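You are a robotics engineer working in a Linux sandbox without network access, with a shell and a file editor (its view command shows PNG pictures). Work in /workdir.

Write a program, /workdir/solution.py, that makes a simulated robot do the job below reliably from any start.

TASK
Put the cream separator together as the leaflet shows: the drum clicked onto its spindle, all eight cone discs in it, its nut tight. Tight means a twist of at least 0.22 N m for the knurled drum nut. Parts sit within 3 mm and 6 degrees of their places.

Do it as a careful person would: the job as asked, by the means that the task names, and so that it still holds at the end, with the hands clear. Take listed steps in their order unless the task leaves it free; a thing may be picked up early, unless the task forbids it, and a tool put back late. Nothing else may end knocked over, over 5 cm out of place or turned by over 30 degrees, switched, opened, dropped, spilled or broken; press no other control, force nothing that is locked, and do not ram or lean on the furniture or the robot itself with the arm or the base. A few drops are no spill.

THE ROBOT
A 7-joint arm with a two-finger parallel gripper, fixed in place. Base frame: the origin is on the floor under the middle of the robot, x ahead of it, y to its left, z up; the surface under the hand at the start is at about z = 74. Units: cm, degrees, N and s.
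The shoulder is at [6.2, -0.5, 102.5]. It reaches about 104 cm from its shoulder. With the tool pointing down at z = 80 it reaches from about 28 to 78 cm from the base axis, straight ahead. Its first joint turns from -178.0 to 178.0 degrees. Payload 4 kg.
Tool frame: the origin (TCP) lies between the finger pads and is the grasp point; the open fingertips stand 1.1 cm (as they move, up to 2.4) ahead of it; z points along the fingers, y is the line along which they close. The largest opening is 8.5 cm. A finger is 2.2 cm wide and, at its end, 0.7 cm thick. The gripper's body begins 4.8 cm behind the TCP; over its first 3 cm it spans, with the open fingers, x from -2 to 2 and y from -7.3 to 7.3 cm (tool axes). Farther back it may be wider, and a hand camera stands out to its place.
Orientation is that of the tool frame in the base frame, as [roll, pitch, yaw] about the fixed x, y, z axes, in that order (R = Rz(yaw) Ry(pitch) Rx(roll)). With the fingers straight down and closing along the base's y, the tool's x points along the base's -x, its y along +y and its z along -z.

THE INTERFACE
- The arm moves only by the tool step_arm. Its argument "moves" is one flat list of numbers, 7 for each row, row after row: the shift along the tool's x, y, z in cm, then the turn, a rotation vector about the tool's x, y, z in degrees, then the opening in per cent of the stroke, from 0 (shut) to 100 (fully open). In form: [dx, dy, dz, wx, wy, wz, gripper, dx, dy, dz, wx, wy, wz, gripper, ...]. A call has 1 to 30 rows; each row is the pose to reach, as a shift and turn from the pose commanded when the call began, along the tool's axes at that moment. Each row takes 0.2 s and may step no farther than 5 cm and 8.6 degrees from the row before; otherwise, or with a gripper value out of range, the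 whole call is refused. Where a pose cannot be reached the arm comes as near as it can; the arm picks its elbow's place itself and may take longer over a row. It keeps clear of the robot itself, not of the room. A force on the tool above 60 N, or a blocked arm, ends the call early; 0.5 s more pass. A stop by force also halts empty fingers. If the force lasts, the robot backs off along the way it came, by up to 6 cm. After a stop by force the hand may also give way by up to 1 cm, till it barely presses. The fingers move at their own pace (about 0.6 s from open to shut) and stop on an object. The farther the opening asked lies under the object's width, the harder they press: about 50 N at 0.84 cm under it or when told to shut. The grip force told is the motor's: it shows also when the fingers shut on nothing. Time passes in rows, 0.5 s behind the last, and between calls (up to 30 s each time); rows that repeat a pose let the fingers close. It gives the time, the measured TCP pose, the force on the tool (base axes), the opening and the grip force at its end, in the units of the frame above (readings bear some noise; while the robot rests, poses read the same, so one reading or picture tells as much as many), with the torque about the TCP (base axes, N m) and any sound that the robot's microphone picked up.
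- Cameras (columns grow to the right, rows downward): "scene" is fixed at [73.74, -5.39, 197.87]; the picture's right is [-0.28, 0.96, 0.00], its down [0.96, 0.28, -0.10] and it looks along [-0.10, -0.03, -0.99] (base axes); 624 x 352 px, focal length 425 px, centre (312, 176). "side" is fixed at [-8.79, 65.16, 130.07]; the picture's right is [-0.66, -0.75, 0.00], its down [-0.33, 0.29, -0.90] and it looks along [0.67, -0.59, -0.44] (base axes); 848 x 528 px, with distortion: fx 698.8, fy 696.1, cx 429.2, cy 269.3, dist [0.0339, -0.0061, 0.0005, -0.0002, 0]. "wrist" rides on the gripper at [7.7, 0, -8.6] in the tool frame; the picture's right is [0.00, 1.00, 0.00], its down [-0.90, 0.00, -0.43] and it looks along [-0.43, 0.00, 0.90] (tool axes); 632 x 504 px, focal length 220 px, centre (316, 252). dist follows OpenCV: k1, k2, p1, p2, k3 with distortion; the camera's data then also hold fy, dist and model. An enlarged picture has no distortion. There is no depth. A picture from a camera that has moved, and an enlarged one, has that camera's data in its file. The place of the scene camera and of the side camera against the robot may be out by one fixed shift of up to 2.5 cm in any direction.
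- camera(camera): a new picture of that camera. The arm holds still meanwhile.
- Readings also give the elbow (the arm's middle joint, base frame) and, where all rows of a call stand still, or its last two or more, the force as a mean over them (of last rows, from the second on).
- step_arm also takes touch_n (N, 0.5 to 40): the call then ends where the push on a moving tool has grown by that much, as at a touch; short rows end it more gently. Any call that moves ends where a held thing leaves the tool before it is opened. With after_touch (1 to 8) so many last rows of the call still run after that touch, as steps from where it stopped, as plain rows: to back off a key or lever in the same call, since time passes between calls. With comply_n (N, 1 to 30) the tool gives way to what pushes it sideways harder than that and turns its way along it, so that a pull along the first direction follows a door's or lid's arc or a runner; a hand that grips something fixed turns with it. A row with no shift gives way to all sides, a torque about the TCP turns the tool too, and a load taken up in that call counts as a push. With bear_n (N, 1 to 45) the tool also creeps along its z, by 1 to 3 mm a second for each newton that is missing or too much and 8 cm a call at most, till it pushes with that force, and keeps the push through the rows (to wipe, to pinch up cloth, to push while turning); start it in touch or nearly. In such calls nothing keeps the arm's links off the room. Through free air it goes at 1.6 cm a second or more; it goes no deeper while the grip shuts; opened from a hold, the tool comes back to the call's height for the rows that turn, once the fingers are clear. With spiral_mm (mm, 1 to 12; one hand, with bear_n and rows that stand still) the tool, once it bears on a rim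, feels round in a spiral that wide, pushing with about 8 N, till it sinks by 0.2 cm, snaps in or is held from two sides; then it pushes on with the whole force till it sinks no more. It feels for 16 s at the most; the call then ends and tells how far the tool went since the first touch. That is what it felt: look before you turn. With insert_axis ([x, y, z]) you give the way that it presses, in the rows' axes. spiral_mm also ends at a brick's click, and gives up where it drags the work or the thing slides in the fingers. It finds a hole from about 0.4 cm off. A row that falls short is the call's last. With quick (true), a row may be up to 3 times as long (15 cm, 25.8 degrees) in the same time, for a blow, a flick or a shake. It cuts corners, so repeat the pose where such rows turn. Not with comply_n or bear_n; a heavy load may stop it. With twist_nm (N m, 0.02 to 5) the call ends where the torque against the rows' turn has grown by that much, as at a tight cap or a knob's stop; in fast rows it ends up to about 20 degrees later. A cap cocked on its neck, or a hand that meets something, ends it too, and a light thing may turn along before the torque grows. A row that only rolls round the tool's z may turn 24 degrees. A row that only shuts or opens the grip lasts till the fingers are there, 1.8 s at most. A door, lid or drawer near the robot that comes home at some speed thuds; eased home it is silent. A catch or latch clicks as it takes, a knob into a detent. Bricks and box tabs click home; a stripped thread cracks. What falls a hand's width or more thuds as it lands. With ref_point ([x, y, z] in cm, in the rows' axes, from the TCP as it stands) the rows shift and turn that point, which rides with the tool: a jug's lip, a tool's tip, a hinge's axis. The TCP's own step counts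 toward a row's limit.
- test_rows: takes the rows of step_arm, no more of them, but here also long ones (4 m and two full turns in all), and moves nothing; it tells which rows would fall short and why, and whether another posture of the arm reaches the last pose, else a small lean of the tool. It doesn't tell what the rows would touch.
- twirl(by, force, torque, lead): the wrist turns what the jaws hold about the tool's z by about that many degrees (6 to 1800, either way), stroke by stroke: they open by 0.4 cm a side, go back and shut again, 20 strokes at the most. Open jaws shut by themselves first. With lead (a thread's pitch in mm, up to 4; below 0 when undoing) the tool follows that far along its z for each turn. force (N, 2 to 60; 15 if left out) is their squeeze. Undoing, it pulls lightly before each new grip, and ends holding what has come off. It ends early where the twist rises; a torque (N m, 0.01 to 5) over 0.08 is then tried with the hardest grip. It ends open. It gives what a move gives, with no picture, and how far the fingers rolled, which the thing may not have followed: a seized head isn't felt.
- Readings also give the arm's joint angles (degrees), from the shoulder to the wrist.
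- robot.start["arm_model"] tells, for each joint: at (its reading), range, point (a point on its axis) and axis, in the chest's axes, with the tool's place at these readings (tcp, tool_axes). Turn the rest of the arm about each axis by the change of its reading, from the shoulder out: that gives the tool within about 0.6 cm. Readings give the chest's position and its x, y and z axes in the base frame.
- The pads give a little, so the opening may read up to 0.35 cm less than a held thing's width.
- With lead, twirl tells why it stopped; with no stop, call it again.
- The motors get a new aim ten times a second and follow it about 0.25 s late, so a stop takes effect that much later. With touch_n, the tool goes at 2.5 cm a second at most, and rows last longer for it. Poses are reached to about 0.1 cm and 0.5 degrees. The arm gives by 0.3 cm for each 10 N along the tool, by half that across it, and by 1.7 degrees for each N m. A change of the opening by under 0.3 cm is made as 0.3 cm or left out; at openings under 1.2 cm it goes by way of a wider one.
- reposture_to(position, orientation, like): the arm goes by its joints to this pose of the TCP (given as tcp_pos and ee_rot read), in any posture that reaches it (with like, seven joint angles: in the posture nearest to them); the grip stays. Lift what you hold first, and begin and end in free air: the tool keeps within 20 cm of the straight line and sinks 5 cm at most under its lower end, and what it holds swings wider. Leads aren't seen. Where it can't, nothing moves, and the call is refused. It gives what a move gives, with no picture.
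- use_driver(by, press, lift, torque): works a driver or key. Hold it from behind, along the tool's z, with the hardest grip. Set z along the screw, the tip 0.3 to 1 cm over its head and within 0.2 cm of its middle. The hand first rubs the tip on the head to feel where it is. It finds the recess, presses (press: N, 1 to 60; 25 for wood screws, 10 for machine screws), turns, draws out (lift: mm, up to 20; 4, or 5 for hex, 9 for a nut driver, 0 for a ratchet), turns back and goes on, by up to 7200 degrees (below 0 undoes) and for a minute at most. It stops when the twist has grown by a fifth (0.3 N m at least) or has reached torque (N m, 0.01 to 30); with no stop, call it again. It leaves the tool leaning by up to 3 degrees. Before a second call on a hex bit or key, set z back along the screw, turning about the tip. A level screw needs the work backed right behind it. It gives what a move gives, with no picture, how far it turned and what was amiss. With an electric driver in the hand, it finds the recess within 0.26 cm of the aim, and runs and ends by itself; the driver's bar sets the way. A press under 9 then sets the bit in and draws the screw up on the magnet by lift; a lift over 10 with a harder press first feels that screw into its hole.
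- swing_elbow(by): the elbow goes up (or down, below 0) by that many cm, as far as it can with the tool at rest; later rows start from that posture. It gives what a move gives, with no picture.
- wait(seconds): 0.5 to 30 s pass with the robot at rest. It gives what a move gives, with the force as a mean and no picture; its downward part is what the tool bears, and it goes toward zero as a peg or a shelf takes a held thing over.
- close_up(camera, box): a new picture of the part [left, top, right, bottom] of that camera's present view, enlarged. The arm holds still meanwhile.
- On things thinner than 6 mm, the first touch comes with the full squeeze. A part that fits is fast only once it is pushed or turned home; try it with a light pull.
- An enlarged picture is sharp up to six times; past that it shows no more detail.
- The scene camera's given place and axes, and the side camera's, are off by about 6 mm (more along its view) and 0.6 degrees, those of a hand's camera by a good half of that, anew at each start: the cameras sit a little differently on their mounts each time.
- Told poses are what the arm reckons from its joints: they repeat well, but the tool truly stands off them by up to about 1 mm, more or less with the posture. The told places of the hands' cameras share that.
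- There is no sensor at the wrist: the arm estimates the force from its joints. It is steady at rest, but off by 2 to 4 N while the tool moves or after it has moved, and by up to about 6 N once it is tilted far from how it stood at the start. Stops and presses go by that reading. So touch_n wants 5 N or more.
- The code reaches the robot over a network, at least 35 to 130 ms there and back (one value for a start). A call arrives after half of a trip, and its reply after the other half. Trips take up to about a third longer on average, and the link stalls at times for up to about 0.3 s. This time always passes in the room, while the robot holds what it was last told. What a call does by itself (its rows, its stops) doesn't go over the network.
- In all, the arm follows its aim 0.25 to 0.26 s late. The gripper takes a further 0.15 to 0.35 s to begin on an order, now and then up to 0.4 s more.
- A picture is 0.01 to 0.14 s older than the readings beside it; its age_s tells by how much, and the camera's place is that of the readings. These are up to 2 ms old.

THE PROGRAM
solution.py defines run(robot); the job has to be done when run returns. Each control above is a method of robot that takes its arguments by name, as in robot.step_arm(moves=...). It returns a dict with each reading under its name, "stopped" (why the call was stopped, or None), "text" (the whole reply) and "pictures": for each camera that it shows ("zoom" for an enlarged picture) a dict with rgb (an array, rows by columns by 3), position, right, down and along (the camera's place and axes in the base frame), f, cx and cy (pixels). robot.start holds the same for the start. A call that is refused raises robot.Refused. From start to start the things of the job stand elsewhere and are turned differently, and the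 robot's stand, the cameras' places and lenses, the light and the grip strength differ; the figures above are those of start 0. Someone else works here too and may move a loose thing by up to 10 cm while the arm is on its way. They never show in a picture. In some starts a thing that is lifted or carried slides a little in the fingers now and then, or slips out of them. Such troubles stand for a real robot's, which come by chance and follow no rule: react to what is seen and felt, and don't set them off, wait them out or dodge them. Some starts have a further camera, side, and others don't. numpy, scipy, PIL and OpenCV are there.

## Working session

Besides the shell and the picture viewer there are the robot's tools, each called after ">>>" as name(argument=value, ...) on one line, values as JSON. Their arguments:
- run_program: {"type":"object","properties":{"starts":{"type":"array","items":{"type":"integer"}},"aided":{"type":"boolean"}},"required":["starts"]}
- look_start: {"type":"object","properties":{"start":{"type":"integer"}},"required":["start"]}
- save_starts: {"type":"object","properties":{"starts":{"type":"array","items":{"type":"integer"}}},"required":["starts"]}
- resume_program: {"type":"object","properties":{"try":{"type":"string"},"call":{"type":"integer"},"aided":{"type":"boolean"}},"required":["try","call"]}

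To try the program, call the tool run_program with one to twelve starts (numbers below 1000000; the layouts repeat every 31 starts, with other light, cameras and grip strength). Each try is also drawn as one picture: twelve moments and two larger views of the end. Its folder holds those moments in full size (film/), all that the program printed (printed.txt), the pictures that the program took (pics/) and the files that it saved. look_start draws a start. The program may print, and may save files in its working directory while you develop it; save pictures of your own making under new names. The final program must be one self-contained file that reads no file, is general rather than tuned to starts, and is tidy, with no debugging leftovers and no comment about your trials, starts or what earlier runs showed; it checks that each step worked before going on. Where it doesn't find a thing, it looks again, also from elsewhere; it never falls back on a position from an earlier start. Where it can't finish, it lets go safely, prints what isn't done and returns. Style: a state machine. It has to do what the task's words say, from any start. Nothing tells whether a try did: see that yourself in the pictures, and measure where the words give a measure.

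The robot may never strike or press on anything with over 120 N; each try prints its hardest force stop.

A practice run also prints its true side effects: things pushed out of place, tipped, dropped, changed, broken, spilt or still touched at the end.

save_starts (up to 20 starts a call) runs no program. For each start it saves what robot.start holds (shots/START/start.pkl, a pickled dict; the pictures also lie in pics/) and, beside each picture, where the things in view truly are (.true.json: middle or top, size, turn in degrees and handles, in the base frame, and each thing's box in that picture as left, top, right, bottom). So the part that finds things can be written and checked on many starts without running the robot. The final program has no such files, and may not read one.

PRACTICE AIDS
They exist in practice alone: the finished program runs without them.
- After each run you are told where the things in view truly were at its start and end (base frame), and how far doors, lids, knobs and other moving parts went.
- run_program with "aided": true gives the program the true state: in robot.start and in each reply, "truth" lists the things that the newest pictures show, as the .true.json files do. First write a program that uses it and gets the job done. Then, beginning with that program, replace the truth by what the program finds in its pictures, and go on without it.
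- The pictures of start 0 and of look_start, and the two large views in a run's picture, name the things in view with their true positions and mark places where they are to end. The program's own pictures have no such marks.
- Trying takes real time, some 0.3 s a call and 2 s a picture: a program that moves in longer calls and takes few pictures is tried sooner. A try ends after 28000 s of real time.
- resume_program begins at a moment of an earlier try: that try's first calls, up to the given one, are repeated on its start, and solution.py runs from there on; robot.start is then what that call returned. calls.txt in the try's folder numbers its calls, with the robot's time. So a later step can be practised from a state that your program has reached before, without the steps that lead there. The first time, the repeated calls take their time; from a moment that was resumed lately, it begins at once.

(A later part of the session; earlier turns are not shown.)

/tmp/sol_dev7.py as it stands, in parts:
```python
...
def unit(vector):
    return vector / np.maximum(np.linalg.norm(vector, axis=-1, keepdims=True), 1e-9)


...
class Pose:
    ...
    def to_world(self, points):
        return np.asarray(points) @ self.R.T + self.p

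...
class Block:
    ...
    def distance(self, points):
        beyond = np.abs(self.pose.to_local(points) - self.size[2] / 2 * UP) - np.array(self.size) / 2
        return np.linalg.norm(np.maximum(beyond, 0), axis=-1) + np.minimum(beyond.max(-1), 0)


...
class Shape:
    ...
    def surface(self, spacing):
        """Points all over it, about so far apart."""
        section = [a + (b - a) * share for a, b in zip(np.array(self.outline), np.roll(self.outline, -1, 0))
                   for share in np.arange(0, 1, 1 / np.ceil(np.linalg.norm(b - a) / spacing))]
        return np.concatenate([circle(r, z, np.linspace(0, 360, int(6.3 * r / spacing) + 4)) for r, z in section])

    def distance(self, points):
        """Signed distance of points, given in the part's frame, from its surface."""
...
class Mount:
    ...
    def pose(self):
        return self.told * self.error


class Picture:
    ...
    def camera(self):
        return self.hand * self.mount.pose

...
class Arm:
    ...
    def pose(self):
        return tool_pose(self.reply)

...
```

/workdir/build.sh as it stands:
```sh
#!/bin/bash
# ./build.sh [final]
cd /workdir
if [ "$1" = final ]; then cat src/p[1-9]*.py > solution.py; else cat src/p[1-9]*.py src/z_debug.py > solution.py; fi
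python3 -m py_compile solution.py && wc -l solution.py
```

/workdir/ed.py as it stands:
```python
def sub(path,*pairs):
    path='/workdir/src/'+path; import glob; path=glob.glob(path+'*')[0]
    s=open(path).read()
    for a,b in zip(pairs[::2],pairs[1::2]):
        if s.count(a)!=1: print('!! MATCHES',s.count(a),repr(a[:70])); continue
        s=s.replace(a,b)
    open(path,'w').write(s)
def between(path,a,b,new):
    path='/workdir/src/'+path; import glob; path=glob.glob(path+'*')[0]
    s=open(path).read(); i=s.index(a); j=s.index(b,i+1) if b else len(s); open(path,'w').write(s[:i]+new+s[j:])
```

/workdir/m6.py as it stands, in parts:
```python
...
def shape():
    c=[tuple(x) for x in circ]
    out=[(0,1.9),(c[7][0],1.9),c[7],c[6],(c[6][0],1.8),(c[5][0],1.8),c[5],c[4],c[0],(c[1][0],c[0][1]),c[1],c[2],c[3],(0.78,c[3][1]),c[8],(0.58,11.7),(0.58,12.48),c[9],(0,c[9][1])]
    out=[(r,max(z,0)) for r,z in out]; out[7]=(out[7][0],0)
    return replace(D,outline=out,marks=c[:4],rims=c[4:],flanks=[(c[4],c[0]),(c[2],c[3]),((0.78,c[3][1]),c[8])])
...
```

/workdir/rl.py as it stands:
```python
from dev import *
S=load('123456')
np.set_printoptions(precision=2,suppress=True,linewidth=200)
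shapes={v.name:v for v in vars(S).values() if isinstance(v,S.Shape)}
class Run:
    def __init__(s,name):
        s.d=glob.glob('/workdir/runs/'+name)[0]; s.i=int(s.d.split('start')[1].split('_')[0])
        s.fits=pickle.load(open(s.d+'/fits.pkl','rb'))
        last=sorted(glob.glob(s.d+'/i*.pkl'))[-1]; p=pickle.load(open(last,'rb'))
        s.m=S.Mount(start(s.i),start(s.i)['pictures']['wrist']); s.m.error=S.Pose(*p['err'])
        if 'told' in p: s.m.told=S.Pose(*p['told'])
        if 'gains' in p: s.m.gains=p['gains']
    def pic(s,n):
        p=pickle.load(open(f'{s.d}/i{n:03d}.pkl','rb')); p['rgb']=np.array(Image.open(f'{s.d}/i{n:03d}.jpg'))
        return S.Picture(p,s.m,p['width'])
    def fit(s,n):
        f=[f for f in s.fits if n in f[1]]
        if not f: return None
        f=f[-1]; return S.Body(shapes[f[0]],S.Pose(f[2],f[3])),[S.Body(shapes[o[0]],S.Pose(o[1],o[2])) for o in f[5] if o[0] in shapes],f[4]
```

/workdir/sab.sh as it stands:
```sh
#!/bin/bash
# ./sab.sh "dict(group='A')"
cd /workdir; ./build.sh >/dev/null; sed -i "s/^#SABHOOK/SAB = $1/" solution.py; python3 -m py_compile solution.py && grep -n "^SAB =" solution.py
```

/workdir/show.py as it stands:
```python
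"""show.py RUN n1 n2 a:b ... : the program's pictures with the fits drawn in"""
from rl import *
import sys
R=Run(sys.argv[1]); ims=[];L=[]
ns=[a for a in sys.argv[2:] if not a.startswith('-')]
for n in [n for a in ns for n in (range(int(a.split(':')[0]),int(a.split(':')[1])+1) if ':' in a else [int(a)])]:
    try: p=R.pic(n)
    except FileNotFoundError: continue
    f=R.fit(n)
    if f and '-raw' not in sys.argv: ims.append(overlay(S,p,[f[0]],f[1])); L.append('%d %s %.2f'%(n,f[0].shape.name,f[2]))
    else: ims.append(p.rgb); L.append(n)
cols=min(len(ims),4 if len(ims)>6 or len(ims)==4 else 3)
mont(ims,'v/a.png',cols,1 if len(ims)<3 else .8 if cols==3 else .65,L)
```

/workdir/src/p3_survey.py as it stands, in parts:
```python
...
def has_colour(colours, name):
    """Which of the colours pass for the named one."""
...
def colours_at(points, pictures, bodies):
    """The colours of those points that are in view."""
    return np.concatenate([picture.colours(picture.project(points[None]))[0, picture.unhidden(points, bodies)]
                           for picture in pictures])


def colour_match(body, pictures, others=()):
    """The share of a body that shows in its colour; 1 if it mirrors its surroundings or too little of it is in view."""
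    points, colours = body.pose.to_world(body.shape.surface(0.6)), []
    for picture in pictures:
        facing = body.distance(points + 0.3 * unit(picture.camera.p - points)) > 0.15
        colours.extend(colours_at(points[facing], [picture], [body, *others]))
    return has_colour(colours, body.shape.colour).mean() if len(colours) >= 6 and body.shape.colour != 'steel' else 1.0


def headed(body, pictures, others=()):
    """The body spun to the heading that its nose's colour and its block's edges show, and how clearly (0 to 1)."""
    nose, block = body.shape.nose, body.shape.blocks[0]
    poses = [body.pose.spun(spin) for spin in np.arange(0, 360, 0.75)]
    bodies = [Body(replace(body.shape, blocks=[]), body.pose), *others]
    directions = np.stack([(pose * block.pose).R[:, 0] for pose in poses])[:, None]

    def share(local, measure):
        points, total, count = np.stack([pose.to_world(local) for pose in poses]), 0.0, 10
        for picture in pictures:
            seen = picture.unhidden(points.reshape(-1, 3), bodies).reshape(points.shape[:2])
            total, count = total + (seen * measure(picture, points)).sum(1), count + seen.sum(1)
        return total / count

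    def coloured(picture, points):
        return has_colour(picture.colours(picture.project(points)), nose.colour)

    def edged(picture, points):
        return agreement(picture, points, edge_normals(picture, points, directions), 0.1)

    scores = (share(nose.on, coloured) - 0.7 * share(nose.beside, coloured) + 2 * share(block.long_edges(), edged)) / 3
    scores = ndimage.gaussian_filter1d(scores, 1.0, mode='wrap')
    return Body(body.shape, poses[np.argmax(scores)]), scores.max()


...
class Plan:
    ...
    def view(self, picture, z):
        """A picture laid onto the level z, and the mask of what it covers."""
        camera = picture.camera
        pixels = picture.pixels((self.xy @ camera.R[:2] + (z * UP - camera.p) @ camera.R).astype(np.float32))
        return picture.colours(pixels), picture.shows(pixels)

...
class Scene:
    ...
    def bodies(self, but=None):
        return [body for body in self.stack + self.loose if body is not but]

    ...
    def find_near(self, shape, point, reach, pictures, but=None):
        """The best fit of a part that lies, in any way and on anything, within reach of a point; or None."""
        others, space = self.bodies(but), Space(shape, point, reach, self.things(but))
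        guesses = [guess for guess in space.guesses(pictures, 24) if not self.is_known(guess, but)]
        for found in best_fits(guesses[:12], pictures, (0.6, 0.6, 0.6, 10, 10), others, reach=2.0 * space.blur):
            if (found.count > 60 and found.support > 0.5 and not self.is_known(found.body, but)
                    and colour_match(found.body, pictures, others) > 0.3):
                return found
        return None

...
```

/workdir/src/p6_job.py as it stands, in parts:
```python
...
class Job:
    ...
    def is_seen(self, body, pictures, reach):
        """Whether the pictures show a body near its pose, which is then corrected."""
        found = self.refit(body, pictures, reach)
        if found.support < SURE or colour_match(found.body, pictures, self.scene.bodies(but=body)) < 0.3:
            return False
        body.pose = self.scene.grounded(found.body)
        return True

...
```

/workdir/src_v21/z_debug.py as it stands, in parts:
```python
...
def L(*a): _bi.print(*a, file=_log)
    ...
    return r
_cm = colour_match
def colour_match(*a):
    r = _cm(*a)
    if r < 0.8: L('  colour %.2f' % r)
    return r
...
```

```bash
cd /workdir && python3 - <<'E'
from ed import *
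between('p3','def colour_match(','def headed(','''def shows_its_colour(body, pictures, others):
    """Whether a body shows in its colour, unless it mirrors its surroundings or too little of it is in view."""
    points, colours = body.pose.to_world(body.shape.surface(0.6)), []
    for picture in pictures:
        facing = body.distance(points + 0.3 * unit(picture.camera.p - points)) > 0.15
        colours.extend(colours_at(points[facing], [picture], [body, *others]))
    return body.shape.colour == 'steel' or len(colours) < 6 or has_colour(colours, body.shape.colour).mean() > 0.2


''')
sub('p3',"and colour_match(found.body, pictures, others) > 0.3):","and shows_its_colour(found.body, pictures, others)):")
sub('p6',"colour_match(found.body, pictures, self.scene.bodies(but=body)) < 0.3:","not shows_its_colour(found.body, pictures, self.scene.bodies(but=body)):")
sub('z_',"""_cm = colour_match
def colour_match(*a):
    r = _cm(*a)
    if r < 0.8: L('  colour %.2f' % r)""","""_cm = shows_its_colour
def shows_its_colour(*a):
    r = _cm(*a)
    if not r: L('  wrong colour', a[0].shape.name)""")
E
for p in "28 grasp" "28 approach" "30 approach" "41 carry"; do set -- $p; echo "== $p"; grep -B13 "PRINT $2" runs/023_start$1/log.txt | cut -c1-215; done
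```

```text
== 28 grasp
APPROACH drum base (c28)
  c29 t101 step_30  p[33.9   0.81 17.98] e[ 0.01  0.01 -0.02] 0.3 F[ 1 -1 -2] w2.60/0 q[-37  16   1 132 -43  57 -28] 
  c30 t104 step_14  p[36.27  1.78 17.98] e[ 0.03 -0.   -0.02] 0.2 F[ 3  0 -2] w2.60/0 q[-38  23   8 136 -58  62 -60] mean force: [2.64, -0.34, -2.24]
  near cone disc i13 0.64
  near drum base i13 0.45
  c32 t108 step_3 {'touch_n': 12} p[36.23  1.85  9.34] e[-0.01  0.07 -0.05] 0.3 F[ 2  0 -2] w2.60/0 q[-41  40   4 138 -70  53 -39] 
  fit drum base i[14] sup 0.84 q0.53 n325 p[41.94  5.69  4.3 ] rel[-11.53   3.43   4.27] moved[-0.1  -0.01  0.21] tilt 106.9
  c34 t111 step_2 {'touch_n': 12} p[36.15  1.75  5.9 ] e[-0.02 -0.    0.01] 0.3 F[ 1 -1 -2] w2.60/0 q[-42  47   4 138 -76  51 -31] 
  fit drum base i[14, 15] sup 0.87 q0.53 n555 p[41.94  5.7   4.28] rel[-11.52   3.44   4.25] moved[-0.01  0.    0.2 ] tilt 106.9
  fit drum base i[15] sup 0.68 q0.33 n237 p[41.97  5.72  4.13] rel[-11.5    3.46   4.1 ] moved[0.01 0.02 0.05] tilt 106.3
GRASP drum base (c35)
  c36 t113 step_1  p[36.16  1.71  5.63] e[-0.01 -0.05  0.04] 0.2 F[ 2 -2  1] w2.60/0 q[-42  48   4 138 -76  51 -31] 
  c37 t115 step_6 {'touch_n': 9} p[36.04  1.85  4.08] e[-0.13  0.09  0.69] 0.3 F[ 1  0 -2] w2.60/0 q[-42  51   4 138 -78  50 -28] stopped in row 6: the force on the tool changed by as much as was asked; the commande
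PRINT grasp: the arm was stopped: stopped in row 6: the force on the tool changed by as much as was asked; the commanded pose now lies on the row's line, as far along as the tool got
== 28 approach
CHOOSE drum hood (c323)
PLAN drum hood (c323)
  plan final=True drum hood side 135 lean 0 r0 h8.2 tilt 0>0 | [53.46  2.27 83.13] side 180 drop 0.0 rise 11.3 cost 0.3 0.5 cpu 0.5
APPROACH drum hood (c323)
  c324 t669 step_18  p[ 40.98 -20.96  18.07] e[-0.04  0.08  0.07] 0.2 F[0 0 1] w4.81/0 q[-14  22  24 106 -11  54   5] mean force: [-0.07, 0.03, 1.12]
  near float chamber i95 0.76
  near drum hood i95 0.64
  near drum nut i95 0.83
  c326 t671 step_1 {'touch_n': 12} p[ 40.93 -21.01  15.97] e[-0.09  0.03  0.01] 0.2 F[1 0 0] w4.81/0 q[-14  24  23 107 -12  51   6] 
  fit drum hood i[96] sup 0.98 q0.60 n244 p[ 40.97 -21.07   0.  ] rel[-12.49 -23.34  -0.02] moved[-0.05 -0.03  0.  ] tilt 0.2
  c328 t673 step_2 {'touch_n': 12} p[ 40.94 -21.11  12.45] e[-0.02 -0.03 -0.01] 0.4 F[0 0 0] w4.81/0 q[-15  28  22 110 -14  45   8] 
  fit drum hood i[96, 97] sup 0.58 q0.35 n483 p[ 40.97 -21.07  -0.  ] rel[-12.49 -23.34  -0.03] moved[ 0.01  0.01 -0.  ] tilt 0.2
  fit drum hood i[97] sup 0.21 q0.08 n239 p[ 40.96 -21.09  -0.  ] rel[-12.5  -23.35  -0.03] moved[ 0. -0. -0.] tilt 0.0
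PRINT approach: the drum hood has moved
== 30 approach
  fit necked disc i[102] sup 0.99 q0.69 n160 p[58.47 12.27 13.81] rel[-0.03  0.01 13.74] moved[-0.03  0.01 -0.21] tilt 0.7
JUDGE necked disc (c352)
CHOOSE drum hood (c352)
PLAN drum hood (c352)
  plan final=True drum hood side 165 lean 0 r0 h8.2 tilt 0>0 | [58.49 12.26 83.17] side 180 drop 0.0 rise 11.3 cost 0.3 0.5 cpu 0.6
APPROACH drum hood (c352)
  c353 t686 step_12  p[53.01 -5.45 18.  ] e[ 0.06 -0.01  0.  ] 0.3 F[ 0  0 -1] w4.80/0 q[-19  31 -19  92  11  60 -11] mean force: [0.75, -0.31, -1.1]
  near float chamber i103 0.84
  near drum hood i103 0.58
  c355 t688 step_1 {'touch_n': 12} p[52.92 -5.5  15.95] e[-0.03 -0.06 -0.01] 0.3 F[ 1 -1  1] w4.80/0 q[-19  32 -19  94  12  56 -12] 
  fit drum hood i[104] sup 0.96 q0.64 n245 p[52.91 -5.41  0.05] rel[ -5.59 -17.67  -0.02] moved[-0.04  0.03  0.05] tilt 0.1
  c357 t690 step_2 {'touch_n': 12} p[52.9  -5.39 12.48] e[-0.    0.02  0.02] 0.3 F[0 1 1] w4.80/0 q[-18  35 -18  96  13  51 -12] 
  fit drum hood i[104, 105] sup 0.49 q0.33 n484 p[52.91 -5.41  0.06] rel[ -5.59 -17.67  -0.02] moved[ 0.   -0.    0.06] tilt 0.0
PRINT approach: the drum hood is not where it should be
== 41 carry
  c444 t954 step_2 {'touch_n': 12} p[69.83 19.7   5.62] e[ 0.08  0.02 -0.03] 0.1 F[ 0 -1  1] w5.97/0 q[ 12  64 -15  48  14  70  76] 
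  fit float i[124, 125] sup 0.68 q0.37 n235 p[69.72 19.69  0.2 ] rel[ 6.37 12.46  0.25] moved[-0.03  0.01  0.2 ] tilt 2.5
  fit float i[125] sup 0.51 q0.25 n99 p[69.75 19.63  0.02] rel[ 6.39 12.4   0.06] moved[-0.   -0.02  0.02] tilt 0.1
GRASP float (c445)
  c446 t955 step_1  p[69.8  19.61  5.48] e[ 0.05 -0.04  0.13] 0.1 F[ 0 -2  2] w5.97/0 q[ 12  64 -15  48  14  70  76] 
  c447 t957 step_6 {'touch_n': 9} p[69.75 19.66  3.11] e[ 0.    0.01 -0.04] 0.1 F[ 2 -1  1] w5.97/0 q[ 12  66 -15  49  15  67  76] 
  c448 t958 step_1  p[69.76 19.67  3.14] e[ 0.01  0.02 -0.01] 0.1 F[ 2 -1  2] w5.97/0 q[ 12  65 -15  49  15  67  76] 
  c449 t959 step_2  p[69.76 19.67  3.16] e[0.01 0.01 0.01] 0.1 F[ 2 -1  2] w4.76/17 q[ 12  65 -15  49  15  67  76] mean force: [1.52, -0.72, 1.58]
  c450 t960 step_5  p[69.7  19.69  9.16] e[-0.05  0.04  0.01] 0.1 F[ 0 -1  0] w4.76/16 q[ 12  62 -16  46  14  74  76] 
  fit float i[126] sup 1.00 q0.63 n95 p[69.68 19.88  6.4 ] rel[ 6.33 12.65  6.44] moved[-0.04  0.23  0.43] tilt 13.3
  SLID q 0.25 -> 0.63 [-0.02  0.01 -0.4 ]
  held [ 0.22 -0.01 -0.42] 13.3
CARRY float (c452)
PRINT carry: a place is out of reach
```

```bash
cd /workdir && python3 show.py 023_start28 13 14 15 && sed -n '/^CHOOSE drum base/,/^APPROACH/p' runs/023_start28/log.txt | head -9 | cut -c1-220;  grep -A22 "PRINT grasp" runs/023_start28/log.txt | grep "RECOVER\|step_" | head -3 | cut -c1-200; grep "plan final" runs/023_start28/log.txt | head -3;  grep -A8 "^GRASP drum base" runs/023_start28/log.txt | sed -n 11,20p | cut -c1-200
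```

```text
CHOOSE drum base (c24)
  c25 t82 step_24  p[34.84 13.68 20.03] e[0.02 0.08 0.03] 0.4 F[ 2  0 -2] w0.00/40 q[  9   6 -27 125  17  44 -62] mean force: [1.28, 0.18, -1.72]
  c27 t88 step_24  p[37.1  -6.82 19.99] e[ 0.04 -0.   -0.01] 0.2 F[ 0  2 -1] w0.00/40 q[-32   4 -11 126 -12  42  55] mean force: [0.29, 1.55, -1.16]
  fit drum base i[11, 12] sup 0.78 q0.42 n669 p[42.05  5.71  4.07] rel[-11.42   3.44   4.04] moved[-0.04 -0.08 -0.01] tilt 105.9
  fit near 4s drum base i[11, 12] sup 0.75 q0.42 n662 p[41.99  5.72  4.21] rel[-11.47   3.45   4.18] moved[5.17 2.9  1.91] tilt 106.8
  fit drum base i[11, 12] sup 0.78 q0.42 n669 p[42.05  5.71  4.07] rel[-11.42   3.44   4.04] moved[-0.04 -0.08 -0.01] tilt 105.9
PLAN drum base (c28)
  plan final=False drum base side 150 lean 66 r0 h6.2 tilt 106>0 | [ 52. -24.  74.] side 225 drop 0.0 rise 4.0 cost 10.1 9.2 cpu 0.5
APPROACH drum base (c28)
RECOVER drum base (c37)
  c38 t116 step_2  p[36.12  1.75  4.09] e[ 0.08 -0.1   0.01] 0.2 F[ 1  0 -2] w2.60/0 q[-42  51   4 138 -78  50 -28] mean force: [1.16, -0.47, -2.13]
  c39 t127 step_18 {'touch_n': 15} p[36.13  1.77 29.97] e[ 0.01  0.02 -0.03] 0.1 F[ 2  0 -2] w2.60/0 q[-36   5   9 125 -48  78 -86] 
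  plan final=False drum base side 150 lean 66 r0 h6.2 tilt 106>0 | [ 52. -24.  74.] side 225 drop 0.0 rise 4.0 cost 10.1 9.2 cpu 0.5
  plan final=False drum base side 150 lean 74 r0 h6.2 tilt 106>0 | [ 52. -24.  74.] side 225 drop 0.0 rise 4.0 cost 15.3 11.2 cpu 0.4
  plan final=True drum base side 150 lean 0 r0 h8.5 tilt 0>0 | [53.46  2.27 80.33] side 180 drop 0.0 rise 5.5 cost 0.3 0.3 cpu 0.2
GRASP drum base (c62)
  c63 t212 step_1  p[36.18  1.98  5.7 ] e[ 0.04 -0.03 -0.02] 0.2 F[ 1 -1 -1] w2.60/0 q[-32  43  10 139 -77  50 -40] 
  c64 t214 step_6 {'touch_n': 9} p[36.12  2.04  3.48] e[-0.02  0.03 -0.04] 0.3 F[ 2 -1 -2] w2.60/0 q[-33  47   9 139 -81  49 -34] 
  c65 t214 step_1  p[36.11  2.05  3.59] e[-0.03  0.04  0.07] 0.2 F[ 2 -1 -2] w2.60/0 q[-33  47   9 139 -81  49 -34] 
  c66 t215 step_1  p[36.21  2.03  3.49] e[0.06 0.03 0.01] 0.3 F[ 2  0 -3] w2.60/0 q[-33  47   9 139 -81  49 -34] 
  c67 t216 step_1  p[36.1   2.04  3.47] e[-0.01  0.05 -0.04] 0.3 F[ 2  0 -3] w2.60/0 q[-33  47   9 139 -82  49 -34] 
  c68 t218 step_2  p[36.09  2.05  3.47] e[-0.02  0.04 -0.02] 0.2 F[ 2  0 -2] w1.61/44 q[-33  47   9 139 -81  49 -34] mean force: [1.74, -0.23, -2.5]
  c69 t219 step_6  p[36.08  1.97  9.59] e[-0.06 -0.04  0.07] 0.2 F[ 2 -1 -4] w1.61/44 q[-31  35  12 139 -69  52 -50] 
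  fit drum base i[26] sup 0.98 q0.65 n100 p[42.08  5.21 10.23] rel[-11.39   2.94  10.2 ] moved[-0.07 -0.01  0.1 ] tilt 106.3
--
```

View /workdir/v/a.png

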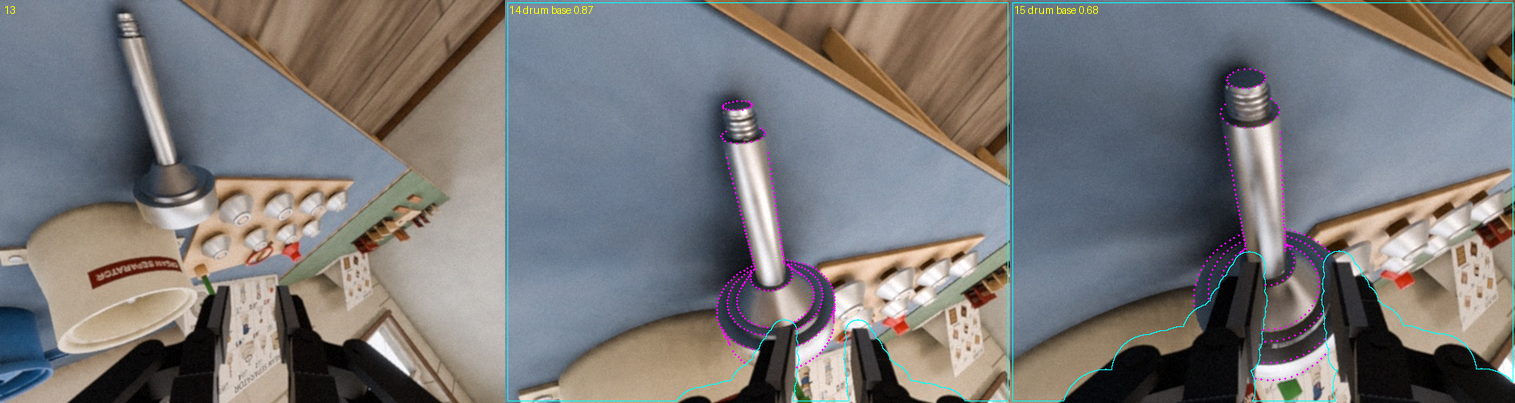

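```bash
cd /workdir && ./sab.sh "dict(group='A', discs=4)" && cat sm2.py
```

```text
2142:SAB = None
2143:SAB = dict(group='A', discs=4)
"""sm2.py RUNGLOB : account of drops"""
import sys,glob,re
for d in sorted(glob.glob('/workdir/runs/'+sys.argv[1]),key=lambda d:(d.split('_start')[0],int(d.split('start')[1]))):
    L=open(d+'/log.txt').read().split('\n'); out=[]; pic=0; st=''; last=''
    for k,l in enumerate(L):
        m=re.search(r' i\[(?:\d+, )*(\d+)\]',l)
        if m: pic=int(m.group(1))
        if re.match(r'[A-Z]{3,} .*\(c\d+\)',l): st=l.split()[-1]
        if l.startswith('DROP'): out.append('\n  '+re.sub(r'\s+',' ',re.sub(r'\.\d*','',l[5:]))+st+' i%d'%pic); last='drop'
        if l.startswith('PRINT') and 'purpose' not in l: out.append('!%s %s i%d'%(re.sub(r'the (drum |cone |rubber |milk |cream )?\w+ ','',l[6:60]),st,pic))
        if l.startswith('FAILED'): out.append('FAILED')
        if l.startswith('SEARCH'): out.append('S')
        m=re.search(r'plan final=(\w+) (.*?) side (\d+) lean (\S+) r\S+ h(\S+) tilt (\S+)',l)
        if m and last=='drop': out.append('%s(l%s h%s %s)'%('F' if m.group(1)=='True' else 'p',m.group(4),m.group(5),m.group(6)))
        if l.startswith('JUDGE') and L[k+1].startswith(('CHOOSE','FINISH')):
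            if last=='drop': out.append('OK')
            last=''
    print(d.split('/')[-1],' '.join(out))
```

>>> run_program(starts=[34,35,36,37])

```text
start 34: the program ran to its end; ended at 3148 s after 1400 calls; force stops 0; side effects: none; picture: runs/024_start34/film.png
truly, at the start (base frame, cm): rubber ring middle [54.3, 44.5, 76.0], turned -87.0 degrees; cone disc middle [36.8, 54.2, 77.1], turned -87.0 degrees; cone disc middle [37.2, 45.7, 77.1], turned -87.0 degrees; cone disc middle [37.7, 37.2, 77.1], turned -87.0 degrees; cone disc middle [38.1, 28.8, 77.1], turned -87.0 degrees; cone disc middle [45.3, 54.7, 77.1], turned -87.0 degrees; cone disc middle [45.7, 46.2, 77.1], turned -87.0 degrees; cone disc middle [46.2, 37.7, 77.1], turned -87.0 degrees; cone disc middle [46.6, 29.2, 77.1], turned -87.0 degrees; necked disc middle [53.8, 55.1, 77.8], turned -87.0 degrees; drum hood middle [44.0, -6.8, 78.4], turned 168.0 degrees; milk spout middle [68.7, -1.0, 78.2], turned 70.0 degrees; cream spout middle [67.6, -21.2, 75.8], turned 70.0 degrees; float chamber middle [43.8, -20.7, 75.9], turned -76.0 degrees; float middle [70.1, 38.1, 75.1], turned 167.0 degrees; milk tank middle [53.1, -43.2, 78.2], turned -80.0 degrees
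truly, at the end (base frame, cm): rubber ring middle [53.5, 12.1, 82.8], turned 125.0 degrees; cone disc middle [36.8, 54.2, 77.1], turned -87.0 degrees; cone disc middle [37.2, 45.7, 77.1], turned -87.0 degrees; cone disc middle [50.6, 15.0, 84.5], turned -129.0 degrees; cone disc middle [53.4, 12.1, 84.8], turned -107.0 degrees; cone disc middle [45.3, 54.7, 77.1], turned -87.0 degrees; cone disc middle [53.4, 12.2, 86.0], turned -134.0 degrees; cone disc middle [53.4, 12.2, 85.4], turned 76.0 degrees; cone disc middle [53.4, 12.1, 84.2], turned 43.0 degrees; necked disc middle [53.4, 12.2, 87.3], turned 126.0 degrees; drum hood middle [51.6, -6.0, 78.4], turned -135.0 degrees; milk spout middle [68.7, -1.0, 78.2], turned 70.0 degrees; cream spout middle [67.0, -19.0, 75.8], turned 67.0 degrees; float chamber middle [43.8, -20.7, 75.9], turned -76.0 degrees; float middle [70.1, 38.1, 75.1], turned 167.0 degrees; milk tank middle [42.0, -39.9, 78.2], turned -80.0 degrees
grasp: the drum base does not sit right in the fingers
carry: dropped on purpose
carry: dropped on purpose
carry: dropped on purpose
carry: dropped on purpose
carry: dropped on purpose
carry: the arm was stopped: stopped in row 11: the held thing left the tool; the commanded pose is now the measured one
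carry: dropped on purpose
grasp: the cone disc is not in the fingers
search: the cone disc was not found
approach: the cone disc is not where it should be
grasp: the cone disc is not in the fingers
carry: dropped on purpose
carry: step_arm was refused: row 1 steps farther than a row can; nothing moved
carry: dropped on purpose
set: the drum hood catches on its way down
set: the drum hood catches on its way down
grasp: the arm was stopped: stopped in row 5: the held thing left the tool; the commanded pose is now the measured one
set: the drum hood catches on its way down
set: the drum hood catches on its way down
set: the drum hood catches on its way down
FAILED drum hood

start 35: the program ran to its end; ended at 2743 s after 846 calls; force stops 0; side effects: none; picture: runs/024_start35/film.png
truly, at the start (base frame, cm): rubber ring middle [49.2, 34.9, 76.0], turned -90.0 degrees; cone disc middle [32.1, 45.5, 77.1], turned -90.0 degrees; cone disc middle [32.2, 37.0, 77.1], turned -90.0 degrees; cone disc middle [32.2, 28.5, 77.1], turned -90.0 degrees; cone disc middle [32.2, 20.0, 77.1], turned -90.0 degrees; cone disc middle [40.6, 45.5, 77.1], turned -90.0 degrees; cone disc middle [40.7, 37.0, 77.1], turned -90.0 degrees; cone disc middle [40.7, 28.5, 77.1], turned -90.0 degrees; cone disc middle [40.7, 20.0, 77.1], turned -90.0 degrees; necked disc middle [49.1, 45.5, 77.8], turned -90.0 degrees; drum hood middle [35.0, -19.2, 78.4], turned -24.0 degrees; milk spout middle [65.1, -5.9, 78.2], turned -129.0 degrees; cream spout middle [60.6, -29.7, 75.8], turned -104.0 degrees; float chamber middle [40.4, -32.0, 75.9], turned -90.0 degrees; float middle [61.6, 28.1, 75.1], turned 83.0 degrees; milk tank middle [42.5, -50.7, 78.2], turned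 -88.0 degrees
truly, at the end (base frame, cm): rubber ring middle [48.5, 2.2, 82.8], turned -145.0 degrees; cone disc middle [32.1, 45.5, 77.1], turned -90.0 degrees; cone disc middle [32.2, 37.0, 77.1], turned -90.0 degrees; cone disc middle [48.4, 2.2, 86.0], turned -97.0 degrees; cone disc middle [48.4, 2.2, 84.8], turned -105.0 degrees; cone disc middle [40.6, 45.5, 77.1], turned -90.0 degrees; cone disc middle [40.7, 37.0, 77.1], turned -90.0 degrees; cone disc middle [48.4, 2.2, 85.4], turned 49.0 degrees; cone disc middle [48.4, 2.2, 84.2], turned 20.0 degrees; necked disc middle [48.4, 2.2, 87.3], turned 79.0 degrees; drum hood middle [48.4, 2.2, 87.4], turned 11.0 degrees; milk spout middle [65.1, -5.9, 78.2], turned -129.0 degrees; cream spout middle [60.6, -29.7, 75.8], turned -104.0 degrees; float chamber middle [40.4, -32.0, 75.9], turned -90.0 degrees; float middle [61.6, 28.1, 75.1], turned 83.0 degrees; milk tank middle [42.5, -50.7, 78.2], turned -88.0 degrees
carry: dropped on purpose
grasp: the arm was stopped: stopped in row 6: the force on the tool changed by as much as was asked; the commanded pose now lies on the row's line, as far along as the tool got
carry: dropped on purpose
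carry: dropped on purpose
carry: dropped on purpose
grasp: the arm was stopped: stopped in row 5: the held thing left the tool; the commanded pose is now the measured one
carry: dropped on purpose
carry: dropped on purpose
carry: dropped on purpose
approach: the necked disc is not where it should be
carry: dropped on purpose
carry: dropped on purpose
fasten: the drum nut did not get fast
approach: the drum nut is not where it should be
check: the drum nut does not sit right
fasten: the drum nut did not get fast
plan: no hold was found for the drum nut
check: the drum nut does not sit right
FAILED drum nut

start 36: the program ran to its end; ended at 3315 s after 1124 calls; force stops 0; side effects: sep hood on the floor; picture: runs/024_start36/film.png
truly, at the start (base frame, cm): rubber ring middle [58.0, 33.6, 76.0], turned -94.0 degrees; cone disc middle [41.7, 45.2, 77.1], turned -94.0 degrees; cone disc middle [41.1, 36.7, 77.1], turned -94.0 degrees; cone disc middle [40.6, 28.2, 77.1], turned -94.0 degrees; cone disc middle [40.1, 19.7, 77.1], turned -94.0 degrees; cone disc middle [50.1, 44.7, 77.1], turned -94.0 degrees; cone disc middle [49.6, 36.2, 77.1], turned -94.0 degrees; cone disc middle [49.1, 27.7, 77.1], turned -94.0 degrees; cone disc middle [48.6, 19.2, 77.1], turned -94.0 degrees; necked disc middle [58.6, 44.1, 77.8], turned -94.0 degrees; drum hood middle [41.4, -19.1, 78.4], turned -90.0 degrees; milk spout middle [68.5, -12.8, 78.2], turned -115.0 degrees; cream spout middle [72.9, -34.3, 75.8], turned 67.0 degrees; float chamber middle [44.8, -32.9, 75.9], turned -77.0 degrees; float middle [68.8, 11.9, 75.1], turned 0.0 degrees; milk tank middle [50.6, -53.3, 78.2], turned 172.0 degrees
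truly, at the end (base frame, cm): rubber ring middle [73.5, 43.8, 74.2], turned 53.0 degrees; cone disc middle [41.7, 45.2, 77.1], turned -94.0 degrees; cone disc middle [41.1, 36.7, 77.1], turned -94.0 degrees; cone disc middle [58.4, 2.2, 86.0], turned 163.0 degrees; cone disc middle [58.4, 2.2, 84.8], turned -124.0 degrees; cone disc middle [50.1, 44.7, 77.1], turned -94.0 degrees; cone disc middle [49.6, 36.2, 77.1], turned -94.0 degrees; cone disc middle [58.4, 2.2, 85.4], turned 71.0 degrees; cone disc middle [58.4, 2.2, 84.2], turned 105.0 degrees; necked disc middle [58.4, 2.2, 87.4], turned 109.0 degrees; drum hood middle [-3.9, -52.5, 3.4], turned -43.0 degrees; milk spout middle [68.5, -12.8, 78.2], turned -115.0 degrees; cream spout middle [72.9, -34.3, 75.8], turned 67.0 degrees; float chamber middle [45.1, -33.4, 75.9], turned -78.0 degrees; float middle [68.8, 11.9, 75.1], turned 0.0 degrees; milk tank middle [50.6, -53.3, 78.2], turned 172.0 degrees
carry: dropped on purpose
approach: the drum base is not where it should be
set: the drum base catches on its way down
carry: dropped on purpose
plan: no hold was found for the rubber ring
plan: no hold was found for the rubber ring
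plan: no hold was found for the rubber ring
plan: no hold was found for the rubber ring
plan: no hold was found for the rubber ring
plan: no hold was found for the rubber ring
FAILED rubber ring
carry: dropped on purpose
carry: dropped on purpose
carry: dropped on purpose
carry: dropped on purpose
carry: dropped on purpose
carry: dropped on purpose
search: the drum hood was not found
search: the drum hood was not found
search: the drum hood was not found
search: the drum hood was not found
search: the drum hood was not found
search: the drum hood was not found
FAILED drum hood

start 37: the program ran to its end; ended at 3421 s after 1140 calls; force stops 0; side effects: sep disc7 on the floor; picture: runs/024_start37/film.png
truly, at the start (base frame, cm): rubber ring middle [57.2, 39.8, 76.0], turned -92.0 degrees; cone disc middle [40.5, 50.8, 77.1], turned -92.0 degrees; cone disc middle [40.3, 42.3, 77.1], turned -92.0 degrees; cone disc middle [40.0, 33.8, 77.1], turned -92.0 degrees; cone disc middle [39.8, 25.3, 77.1], turned -92.0 degrees; cone disc middle [49.0, 50.5, 77.1], turned -92.0 degrees; cone disc middle [48.8, 42.0, 77.1], turned -92.0 degrees; cone disc middle [48.5, 33.6, 77.1], turned -92.0 degrees; cone disc middle [48.3, 25.1, 77.1], turned -92.0 degrees; necked disc middle [57.5, 50.3, 77.8], turned -92.0 degrees; drum hood middle [37.9, -11.9, 78.4], turned -151.0 degrees; milk spout middle [68.7, -0.7, 78.2], turned 156.0 degrees; cream spout middle [60.6, -28.9, 75.8], turned 87.0 degrees; float chamber middle [40.1, -29.1, 75.9], turned -67.0 degrees; float middle [69.0, 17.8, 75.1], turned 36.0 degrees; milk tank middle [51.2, -48.7, 78.2], turned 7.0 degrees
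truly, at the end (base frame, cm): 
carry: dropped on purpose
carry: dropped on purpose
plan: no hold was found for the rubber ring
plan: no hold was found for the rubber ring
plan: no hold was found for the rubber ring
plan: no hold was found for the rubber ring
plan: no hold was found for the rubber ring
plan: no hold was found for the rubber ring
FAILED rubber ring
carry: dropped on purpose
approach: the cone disc is not where it should be
grasp: the cone disc is not in the fingers
approach: the cone disc is not where it should be
grasp: the cone disc is not in the fingers
approach: the cone disc is not where it should be
grasp: the cone disc is not in the fingers
FAILED cone disc
search: the cone disc was not found
grasp: the cone disc is not in the fingers
search: the cone disc was not found
search: the cone disc was not found
search: the cone disc was not found
search: the cone disc was not found
search: the cone disc was not found
FAILED cone disc
search: the cone disc was not found
search: the cone disc was not found
search: the cone disc was not found
search: the cone disc was not found
search: the cone disc was not found
search: the cone disc was not found
search: the cone disc was not found
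FAILED cone disc
search: the cone disc was not found
approach: the cone disc is not where it should be
search: the cone disc was not found
search: the cone disc was not found
search: the cone disc was not found
search: the cone disc was not found
search: the cone disc was not found
FAILED cone disc
carry: dropped on purpose
carry: dropped on purpose
check: the drum hood does not sit right
check: the drum hood does not sit right
check: the drum hood does not sit right
check: the drum hood does not sit right
check: the drum hood does not sit right
check: the drum hood does not sit right
FAILED drum hood
```

```bash
cd /workdir; python3 sm2.py '024*' | cut -c1-520; ls -d runs/024*
```

```text
024_start34 !grasp: does not sit right in the fingers (c56) i22 
  drum base at [ 68 -25 12 ](c97) i33 p(l0 h7.2 0>0) p(l106 h7.2 106>106) p(l58 h7.2 106>0) F(l0 h8.5 0>0) OK 
  rubber ring at [55 29 19](c236) i73 F(l40 h0.2 32>0) OK 
  cone disc at [53 15 21](c292) i90 p(l180 h0.2 180>180) p(l-116 h0.2 180>60) F(l0 h1.9 0>0) OK 
  cone disc at [38 28 13](c400) i121 F(l0 h0.2 0>0) OK 
  cone disc at [49 30 21](c455) i138 p(l180 h0.2 180>180) !carry: was stopped: stopped in row 11: the hel (c488) i149 p(l180 h0.2 180>180) p(l-116 h0.2 180>60) F(l16 h1.9 0>0) OK 
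  cone disc at [52 13 21](c599) i181 S p(l84 h0.2 103>35) !grasp: is not in the fingers (c637) i197 S !search: was not found (c657) i229 F(l-40 h0.2 105>0) !approach: is not where it should be (c727) i239 S p(l76 h0.2 103>35) !grasp: is not in the fingers (c768) i255 S F(l0 h0.2 0>0) OK 
  necked disc at [53 12 20](c839) i279 p(l96 h3.0 113>35) !carry: step_arm was refused: row 1 steps farther than  (c875) i290 p(l88 h3.0 113>35) F(l0 h2.8 0>0) OK 
  drum hood at [50 -0 21](c962) i316 F(l0 h8.2 0>0) !set: catches on its way down (c997) i335 F(l0 h8.2 0>0) !set: catches on its way down (c1079) i355 F(l0 h8.2 0>0) !grasp: was stopped: stopped in row 5: the held (c1149) i365 F(l0 h8.2 0>0) !set: catches on its way down (c1186) i384 F(l0 h8.2 0>0) !set: catches on its way down (c1269) i404 F(l0 h8.2 0>0) !set: catches on its way down (c1347) i423 FAILED
024_start35 
  drum base at [50 -7 12](c64) i22 p(l74 h6.2 106>0) !grasp: was stopped: stopped in row 6: the forc (c91) i32 p(l66 h6.2 106>0) F(l0 h8.5 0>0) OK 
  rubber ring at [48 2 20](c177) i56 S F(l40 h0.2 1>0) OK 
  cone disc at [40 19 21](c239) i75 p(l116 h0.2 158>50) F(l0 h1.9 0>0) OK 
  cone disc at [33 19 21](c323) i100 F(l24 h0.2 40>0) !grasp: was stopped: stopped in row 5: the held (c349) i110 F(l0 h0.2 0>0) OK 
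  cone disc at [40 28 13](c409) i128 F(l32 h0.2 37>0) OK 
  cone disc at [36 25 21](c468) i145 F(l24 h0.2 38>0) OK 
  necked disc at [49 4 20 ](c527) i162 p(l80 h3.0 113>35) F(l0 h2.8 0>0) !approach: disc is not where it should be (c576) i180 F(l0 h2.8 0>0) OK 
  drum hood at [ 35 -19 14](c636) i198 F(l0 h8.2 0>0) OK 
  drum nut at [41 10 20](c694) i215 F(l0 h0.8 0>0) !fasten: did not get fast (c733) i227 p(l90 h0.6 68>35) !approach: is not where it should be (c761) i237 S !check: does not sit right (c787) i246 F(l0 h0.8 1>0) !fasten: did not get fast (c797) i249 !plan: no hold was found for nut (c824) i257 S !check: does not sit right (c845) i266 FAILED
024_start36 
  drum base at [54 -9 12](c64) i22 p(l106 h6.2 106>106) !approach: is not where it should be (c84) i32 p(l106 h6.2 106>106) !set: catches on its way down (c126) i52 p(l-66 h6.2 107>0) F(l0 h8.5 0>0) OK 
  rubber ring at [57 33 21](c254) i75 !plan: no hold was found for ring (c274) i82 !plan: no hold was found for ring (c294) i90 !plan: no hold was found for ring (c311) i97 !plan: no hold was found for ring (c328) i104 !plan: no hold was found for ring (c347) i112 !plan: no hold was found for ring (c364) i119 FAILED F(l24 h0.2 0>0) 
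  cone disc at [51 16 21 ](c394) i129 p(l132 h0.2 180>60) F(l0 h1.9 0>0) OK 
  cone disc at [58 2 21](c478) i154 p(l132 h0.2 180>60) F(l16 h1.9 0>0) OK 
  cone disc at [52 8 21](c563) i179 p(l132 h0.2 180>60) F(l16 h1.9 0>0) OK 
  cone disc at [57 6 21](c647) i204 p(l180 h0.2 180>180) p(l132 h0.2 180>60) F(l0 h1.9 0>0) OK 
  necked disc at [62 17 16 ](c750) i235 F(l0 h2.8 0>0) OK 
  drum hood at [56 -5 21](c809) i252 S !search: was not found (c825) i257 S !search: was not found (c877) i281 S !search: was not found (c926) i304 S !search: was not found (c976) i333 S !search: was not found (c1032) i361 S !search: was not found (c1085) i378 FAILED
024_start37 
  drum base at [54 0 12](c66) i22 p(l74 h6.2 106>0) F(l0 h8.5 0>0) OK 
  rubber ring at [56 33 19 ](c147) i45 !plan: no hold was found for ring (c167) i52 !plan: no hold was found for ring (c187) i60 !plan: no hold was found for ring (c204) i67 !plan: no hold was found for ring (c221) i74 !plan: no hold was found for ring (c241) i82 !plan: no hold was found for ring (c258) i89 FAILED F(l24 h0.2 0>0) 
  cone disc at [53 8 21](c285) i99 S F(l40 h0.2 119>0) !approach: is not where it should be (c310) i110 S p(l76 h0.2 121>35) !grasp: is not in the fingers (c345) i123 S p(l100 h0.2 122>35) !approach: is not where it should be (c371) i134 S p(l92 h0.2 103>35) !grasp: is not in the fingers (c412) i150 S F(l40 h0.2 119>0) !approach: is not where it should be (c439) i162 S p(l100 h0.2 121>35) !grasp: is not in the fingers (c473) i174 FAILED S !search: was not found (c493) i180 S F(l40 h0.2 78>0) !grasp: is not in the f
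  necked disc at [59 27 19](c881) i343 F(l16 h2.8 0>0) OK 
  drum hood at [ 37 -12 21 ](c938) i360 p(l68 h4.0 90>0) F(l0 h8.2 0>0) !check: does not sit right (c1009) i381 F(l0 h8.2 0>0) !check: does not sit right (c1035) i389 F(l0 h8.2 0>0) !check: does not sit right (c1061) i397 F(l0 h8.2 0>0) !check: does not sit right (c1087) i405 F(l0 h8.2 0>0) !check: does not sit right (c1113) i413 F(l0 h8.2 0>0) !check: does not sit right (c1139) i421 FAILED
runs/024_start34
runs/024_start35
runs/024_start36
runs/024_start37
```

```bash
cd /workdir && awk '/DROP cone disc at .53/{f=1} f' runs/024_start37/log.txt | grep -v "^  c[0-9]* t[0-9]* \(repos\|step_[0-9]* *p\[4[0-9]\)" | grep -v "i\[[0-9]*, [0-9]*, [0-9]*, [0-9]*" | head -64 | cut -c1-200; python3 show.py 024_start37 105:110
```

```text
DROP cone disc at [53.29  8.25 21.48]
  c288 t806 step_2  p[52.75  7.44 22.87] e[ 0.01  0.01 -0.01] 0.0 F[0 1 1] w4.56/0 q[-26  18 -44 111  24  34 -16] mean force: [0.15, 1.38, 0.86]
PRINT carry: dropped on purpose
RECOVER cone disc (c288)
  c289 t808 step_2  p[52.74  7.44 22.87] e[-0.01  0.01 -0.  ] 0.0 F[0 1 1] w6.68/0 q[-26  18 -44 111  24  34 -16] mean force: [0.14, 1.37, 0.87]
  c290 t812 step_5 {'touch_n': 15} p[52.7   7.47 29.99] e[-0.04  0.03 -0.01] 0.1 F[ 0 -2  0] w6.68/0 q[-33  14 -50 102  16  47  -9] 
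SURVEY cone disc (c290)
  c291 t812 step_1 {'touch_n': 15} p[52.7   7.48 29.94] e[ 0.    0.01 -0.06] 0.1 F[ 0 -2 -1] w6.68/0 q[-33  14 -50 102  16  47  -9] 
  c293 t818 step_1  p[ 48.02 -41.94  41.05] e[0.02 0.06 0.05] 0.3 F[ 0 -2  2] w0.00/22 q[-50  35   0  39 -10  97  48] 
  c295 t820 step_5  p[ 48.01 -21.07  41.05] e[ 0.01 -0.07  0.05] 0.3 F[ 0 -1  0] w0.00/22 q[-34  13  -4  74  -6  82  30] 
  headed milk spout 66.8 score 0.55
  headed cream spout -3.0 score 0.68
  mount [-0.03 -0.12  0.44] [-0.1  -0.49 -0.07] housing [53.4   7.14 74.04] label -180 [('milk tank', [51.0, -49.0], 0), ('milk spout', [68.0, -3.0], 0), ('cream spout', [59.0, -29.0], 0), ('float cha
CHOOSE cone disc (c302)
SEARCH cone disc (c302)
  c305 t867 step_20  p[51.92 -2.1  23.98] e[ 0.02  0.07 -0.02] 0.2 F[1 2 1] w0.00/22 q[-32  21 -34  99   7  53  26] mean force: [0.74, 1.23, 0.5]
  fit near 9s cone disc i[105, 106] sup 0.54 q0.24 n199 p[53.46 10.63 17.44] rel[ 0.06  3.49 17.41] moved[0.06 3.49 8.26] tilt 119.1
  c309 t884 step_19  p[52.93 -0.16 32.39] e[-0.01  0.01 -0.01] 0.2 F[0 0 0] w0.00/22 q[-28  18 -31  86   3  68  30] mean force: [-0.23, -0.71, -0.06]
  fit cone disc i[107, 108] sup 0.58 q0.26 n223 p[53.71 10.15 17.45] rel[ 0.31  3.01 17.42] moved[ 0.25 -0.48  0.01] tilt 119.1
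  fit near 3s cone disc i[107, 108] sup 0.66 q0.27 n252 p[55.09 10.44 11.91] rel[ 1.69  3.31 11.88] moved[ 1.62  0.78 -5.  ] tilt 94.8
  fit cone disc i[107, 108] sup 0.58 q0.26 n223 p[53.71 10.15 17.45] rel[ 0.31  3.01 17.42] moved[ 0.25 -0.48  0.01] tilt 119.1
PLAN cone disc (c310)
  plan final=True cone disc side 180 lean 40 r0 h0.2 tilt 119>0 | [53.4   7.14 83.19] side 270 drop 1.0000000000000002 rise 11.3 cost 11.1 4.3 cpu 0.4
APPROACH cone disc (c310)
  c311 t896 step_30  p[52.17  9.11 23.9 ] e[ 0.07  0.05 -0.04] 0.3 F[-2 -2  2] w6.60/0 q[-36  51 -21  91 -51  83 -35] 
  c312 t897 step_4  p[53.61  8.56 23.62] e[-0.04  0.01 -0.03] 0.1 F[-1  0  2] w6.60/0 q[-37  53 -20  92 -56  83 -39] mean force: [-0.69, -0.51, 1.82]
  c314 t898 step_1 {'touch_n': 12} p[53.61  8.56 23.63] e[-0.04  0.01 -0.02] 0.2 F[-1  0  2] w6.60/0 q[-37  53 -20  92 -56  83 -39] 
  fit cone disc i[110] sup 0.38 q0.18 n108 p[53.01  8.88 17.45] rel[-0.39  1.74 17.42] moved[-0.7  -1.27 -0.  ] tilt 118.9
PRINT approach: the cone disc is not where it should be
RECOVER cone disc (c315)
  c316 t899 step_2  p[53.6   8.57 23.63] e[-0.04  0.02 -0.01] 0.1 F[-1 -1  2] w6.60/0 q[-37  53 -20  92 -56  83 -39] mean force: [-0.75, -0.49, 1.86]
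  c317 t902 step_5 {'touch_n': 15} p[53.61  8.55 30.05] e[ 0.01 -0.02  0.05] 0.0 F[1 1 1] w6.60/0 q[-38  47 -21  91 -57  87 -46] 
SURVEY cone disc (c317)
  c319 t910 step_1  p[ 42.96 -42.03  43.06] e[-0.04 -0.03  0.06] 0.2 F[ 0 -2  1] w0.00/33 q[-56  30  -2  44  -9  97  52] 
  c321 t911 step_4  p[ 42.99 -25.14  43.08] e[-0.01  0.06  0.08] 0.2 F[-1 -1  0] w0.00/33 q[-44  11  -5  73  -7  86  39] 
  headed milk spout 66.8 score 0.55
  headed cream spout -3.0 score 0.67
  mount [-0.03 -0.12  0.44] [-0.1  -0.49 -0.07] housing [53.4   7.14 74.04] label -180 [('milk tank', [51.0, -49.0], 0), ('milk spout', [68.0, -3.0], 0), ('cream spout', [59.0, -29.0], 0), ('float cha
CHOOSE cone disc (c330)
SEARCH cone disc (c330)
  c333 t960 step_20  p[51.89 -2.19 24.01] e[-0.01 -0.02  0.01] 0.2 F[-1  0  1] w0.00/33 q[-43  25 -51  99  18  54  17] mean force: [-1.11, 0.02, 1.4]
  fit near 10s cone disc i[117, 118] sup 0.59 q0.36 n227 p[54.34  9.58 19.28] rel[ 0.94  2.45 19.24] moved[ 0.94  2.45 10.09] tilt 121.9
  c335 t974 step_16  p[50.01 18.01 34.22] e[0.02 0.03 0.05] 0.3 F[ 0 -2  0] w0.00/33 q[  0  19 -38  82  21  75 -50] mean force: [-0.42, -1.67, -0.12]
  c337 t978 step_19  p[53.62 -1.11 34.2 ] e[0.07 0.05 0.03] 0.1 F[-1 -1  0] w0.00/33 q[-39  22 -49  82  12  72  22] mean force: [-0.69, -1.05, -0.25]
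  fit cone disc i[119, 120] sup 0.58 q0.27 n233 p[53.9  10.18 19.28] rel[ 0.5   3.05 19.25] moved[-0.45  0.6   0.01] tilt 120.7
  fit near 3s cone disc i[119, 120] sup 0.54 q0.25 n215 p[56.36  8.19 10.38] rel[ 2.96  1.06 10.35] moved[ 2.04 -0.45 -8.31] tilt 97.3
  fit cone disc i[119, 120] sup 0.58 q0.27 n233 p[53.9  10.18 19.28] rel[ 0.5   3.05 19.25] moved[-0.45  0.6   0.01] tilt 120.7
PLAN cone disc (c338)
  plan final=False cone disc side 180 lean 76 r0 h0.2 tilt 121>35 | [ 54.43 -11.76  75.56] side 30 drop 0.0 rise 4.0 cost 4.7 8.0 cpu 3.9
APPROACH cone disc (c338)
  c339 t993 step_30  p[53.88  8.97 26.25] e[-0.01  0.01 -0.03] 0.1 F[ 1 -1  1] w6.60/0 q[-32  35 -28  88 -30  70 -69] 
  c340 t994 step_2  p[53.88  8.95 26.25] e[-0.01 -0.01 -0.03] 0.2 F[ 0 -1  1] w6.60/0 q[-32  35 -28  88 -30  70 -69] 
  near cone disc i121 0.23
  c342 t995 step_1 {'touch_n': 12} p[53.88  8.95 26.26] e[-0.01 -0.01 -0.02] 0.2 F[ 0 -1  2] w6.60/0 q[-32  35 -28  88 -30  70 -69] 
  fit cone disc i[122] sup 0.70 q0.30 n117 p[54.22  8.86 19.09] rel[ 0.82  1.72 19.05] moved[ 0.32 -1.33 -0.19] tilt 121.3
  c344 t998 step_2 {'touch_n': 12} p[54.24  7.63 22.58] e[0.   0.01 0.  ] 0.1 F[-1 -1  1] w6.60/0 q[-33  39 -27  89 -30  67 -66] 
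  fit cone disc i[122, 123] sup 0.67 q0.32 n238 p[54.23  8.68 19.08] rel[ 0.83  1.55 19.05] moved[ 0.01 -0.17 -0.01] tilt 122.1
  fit cone disc i[123] sup 0.63 q0.30 n121 p[54.23  8.68 19.08] rel[ 0.83  1.55 19.05] moved[ 0.  0. -0.] tilt 122.1
GRASP cone disc (c345)
  c346 t999 step_1  p[54.23  7.4  22.25] e[-0.   -0.04 -0.  ] 0.1 F[0 0 0] w6.60/0 q[-33  39 -27  89 -30  67 -65] 
  c347 t1001 step_6 {'touch_n': 9} p[54.27  7.43 20.06] e[ 0.04 -0.01  0.01] 0.1 F[ 0 -2  1] w6.60/0 q[-33  41 -27  90 -30  64 -64] 
  c348 t1002 step_1  p[54.27  7.43 20.06] e[ 0.04 -0.01  0.01] 0.2 F[ 0 -2  1] w6.60/0 q[-33  41 -27  90 -30  64 -63] 
  c349 t1003 step_2  p[54.27  7.42 20.11] e[ 0.03 -0.01  0.05] 0.2 F[-2 -2  1] w4.52/0 q[-33  41 -27  90 -30  65 -64] mean force: [-1.19, -2.35, 1.04]
PRINT grasp: the cone disc is not in the fingers
```

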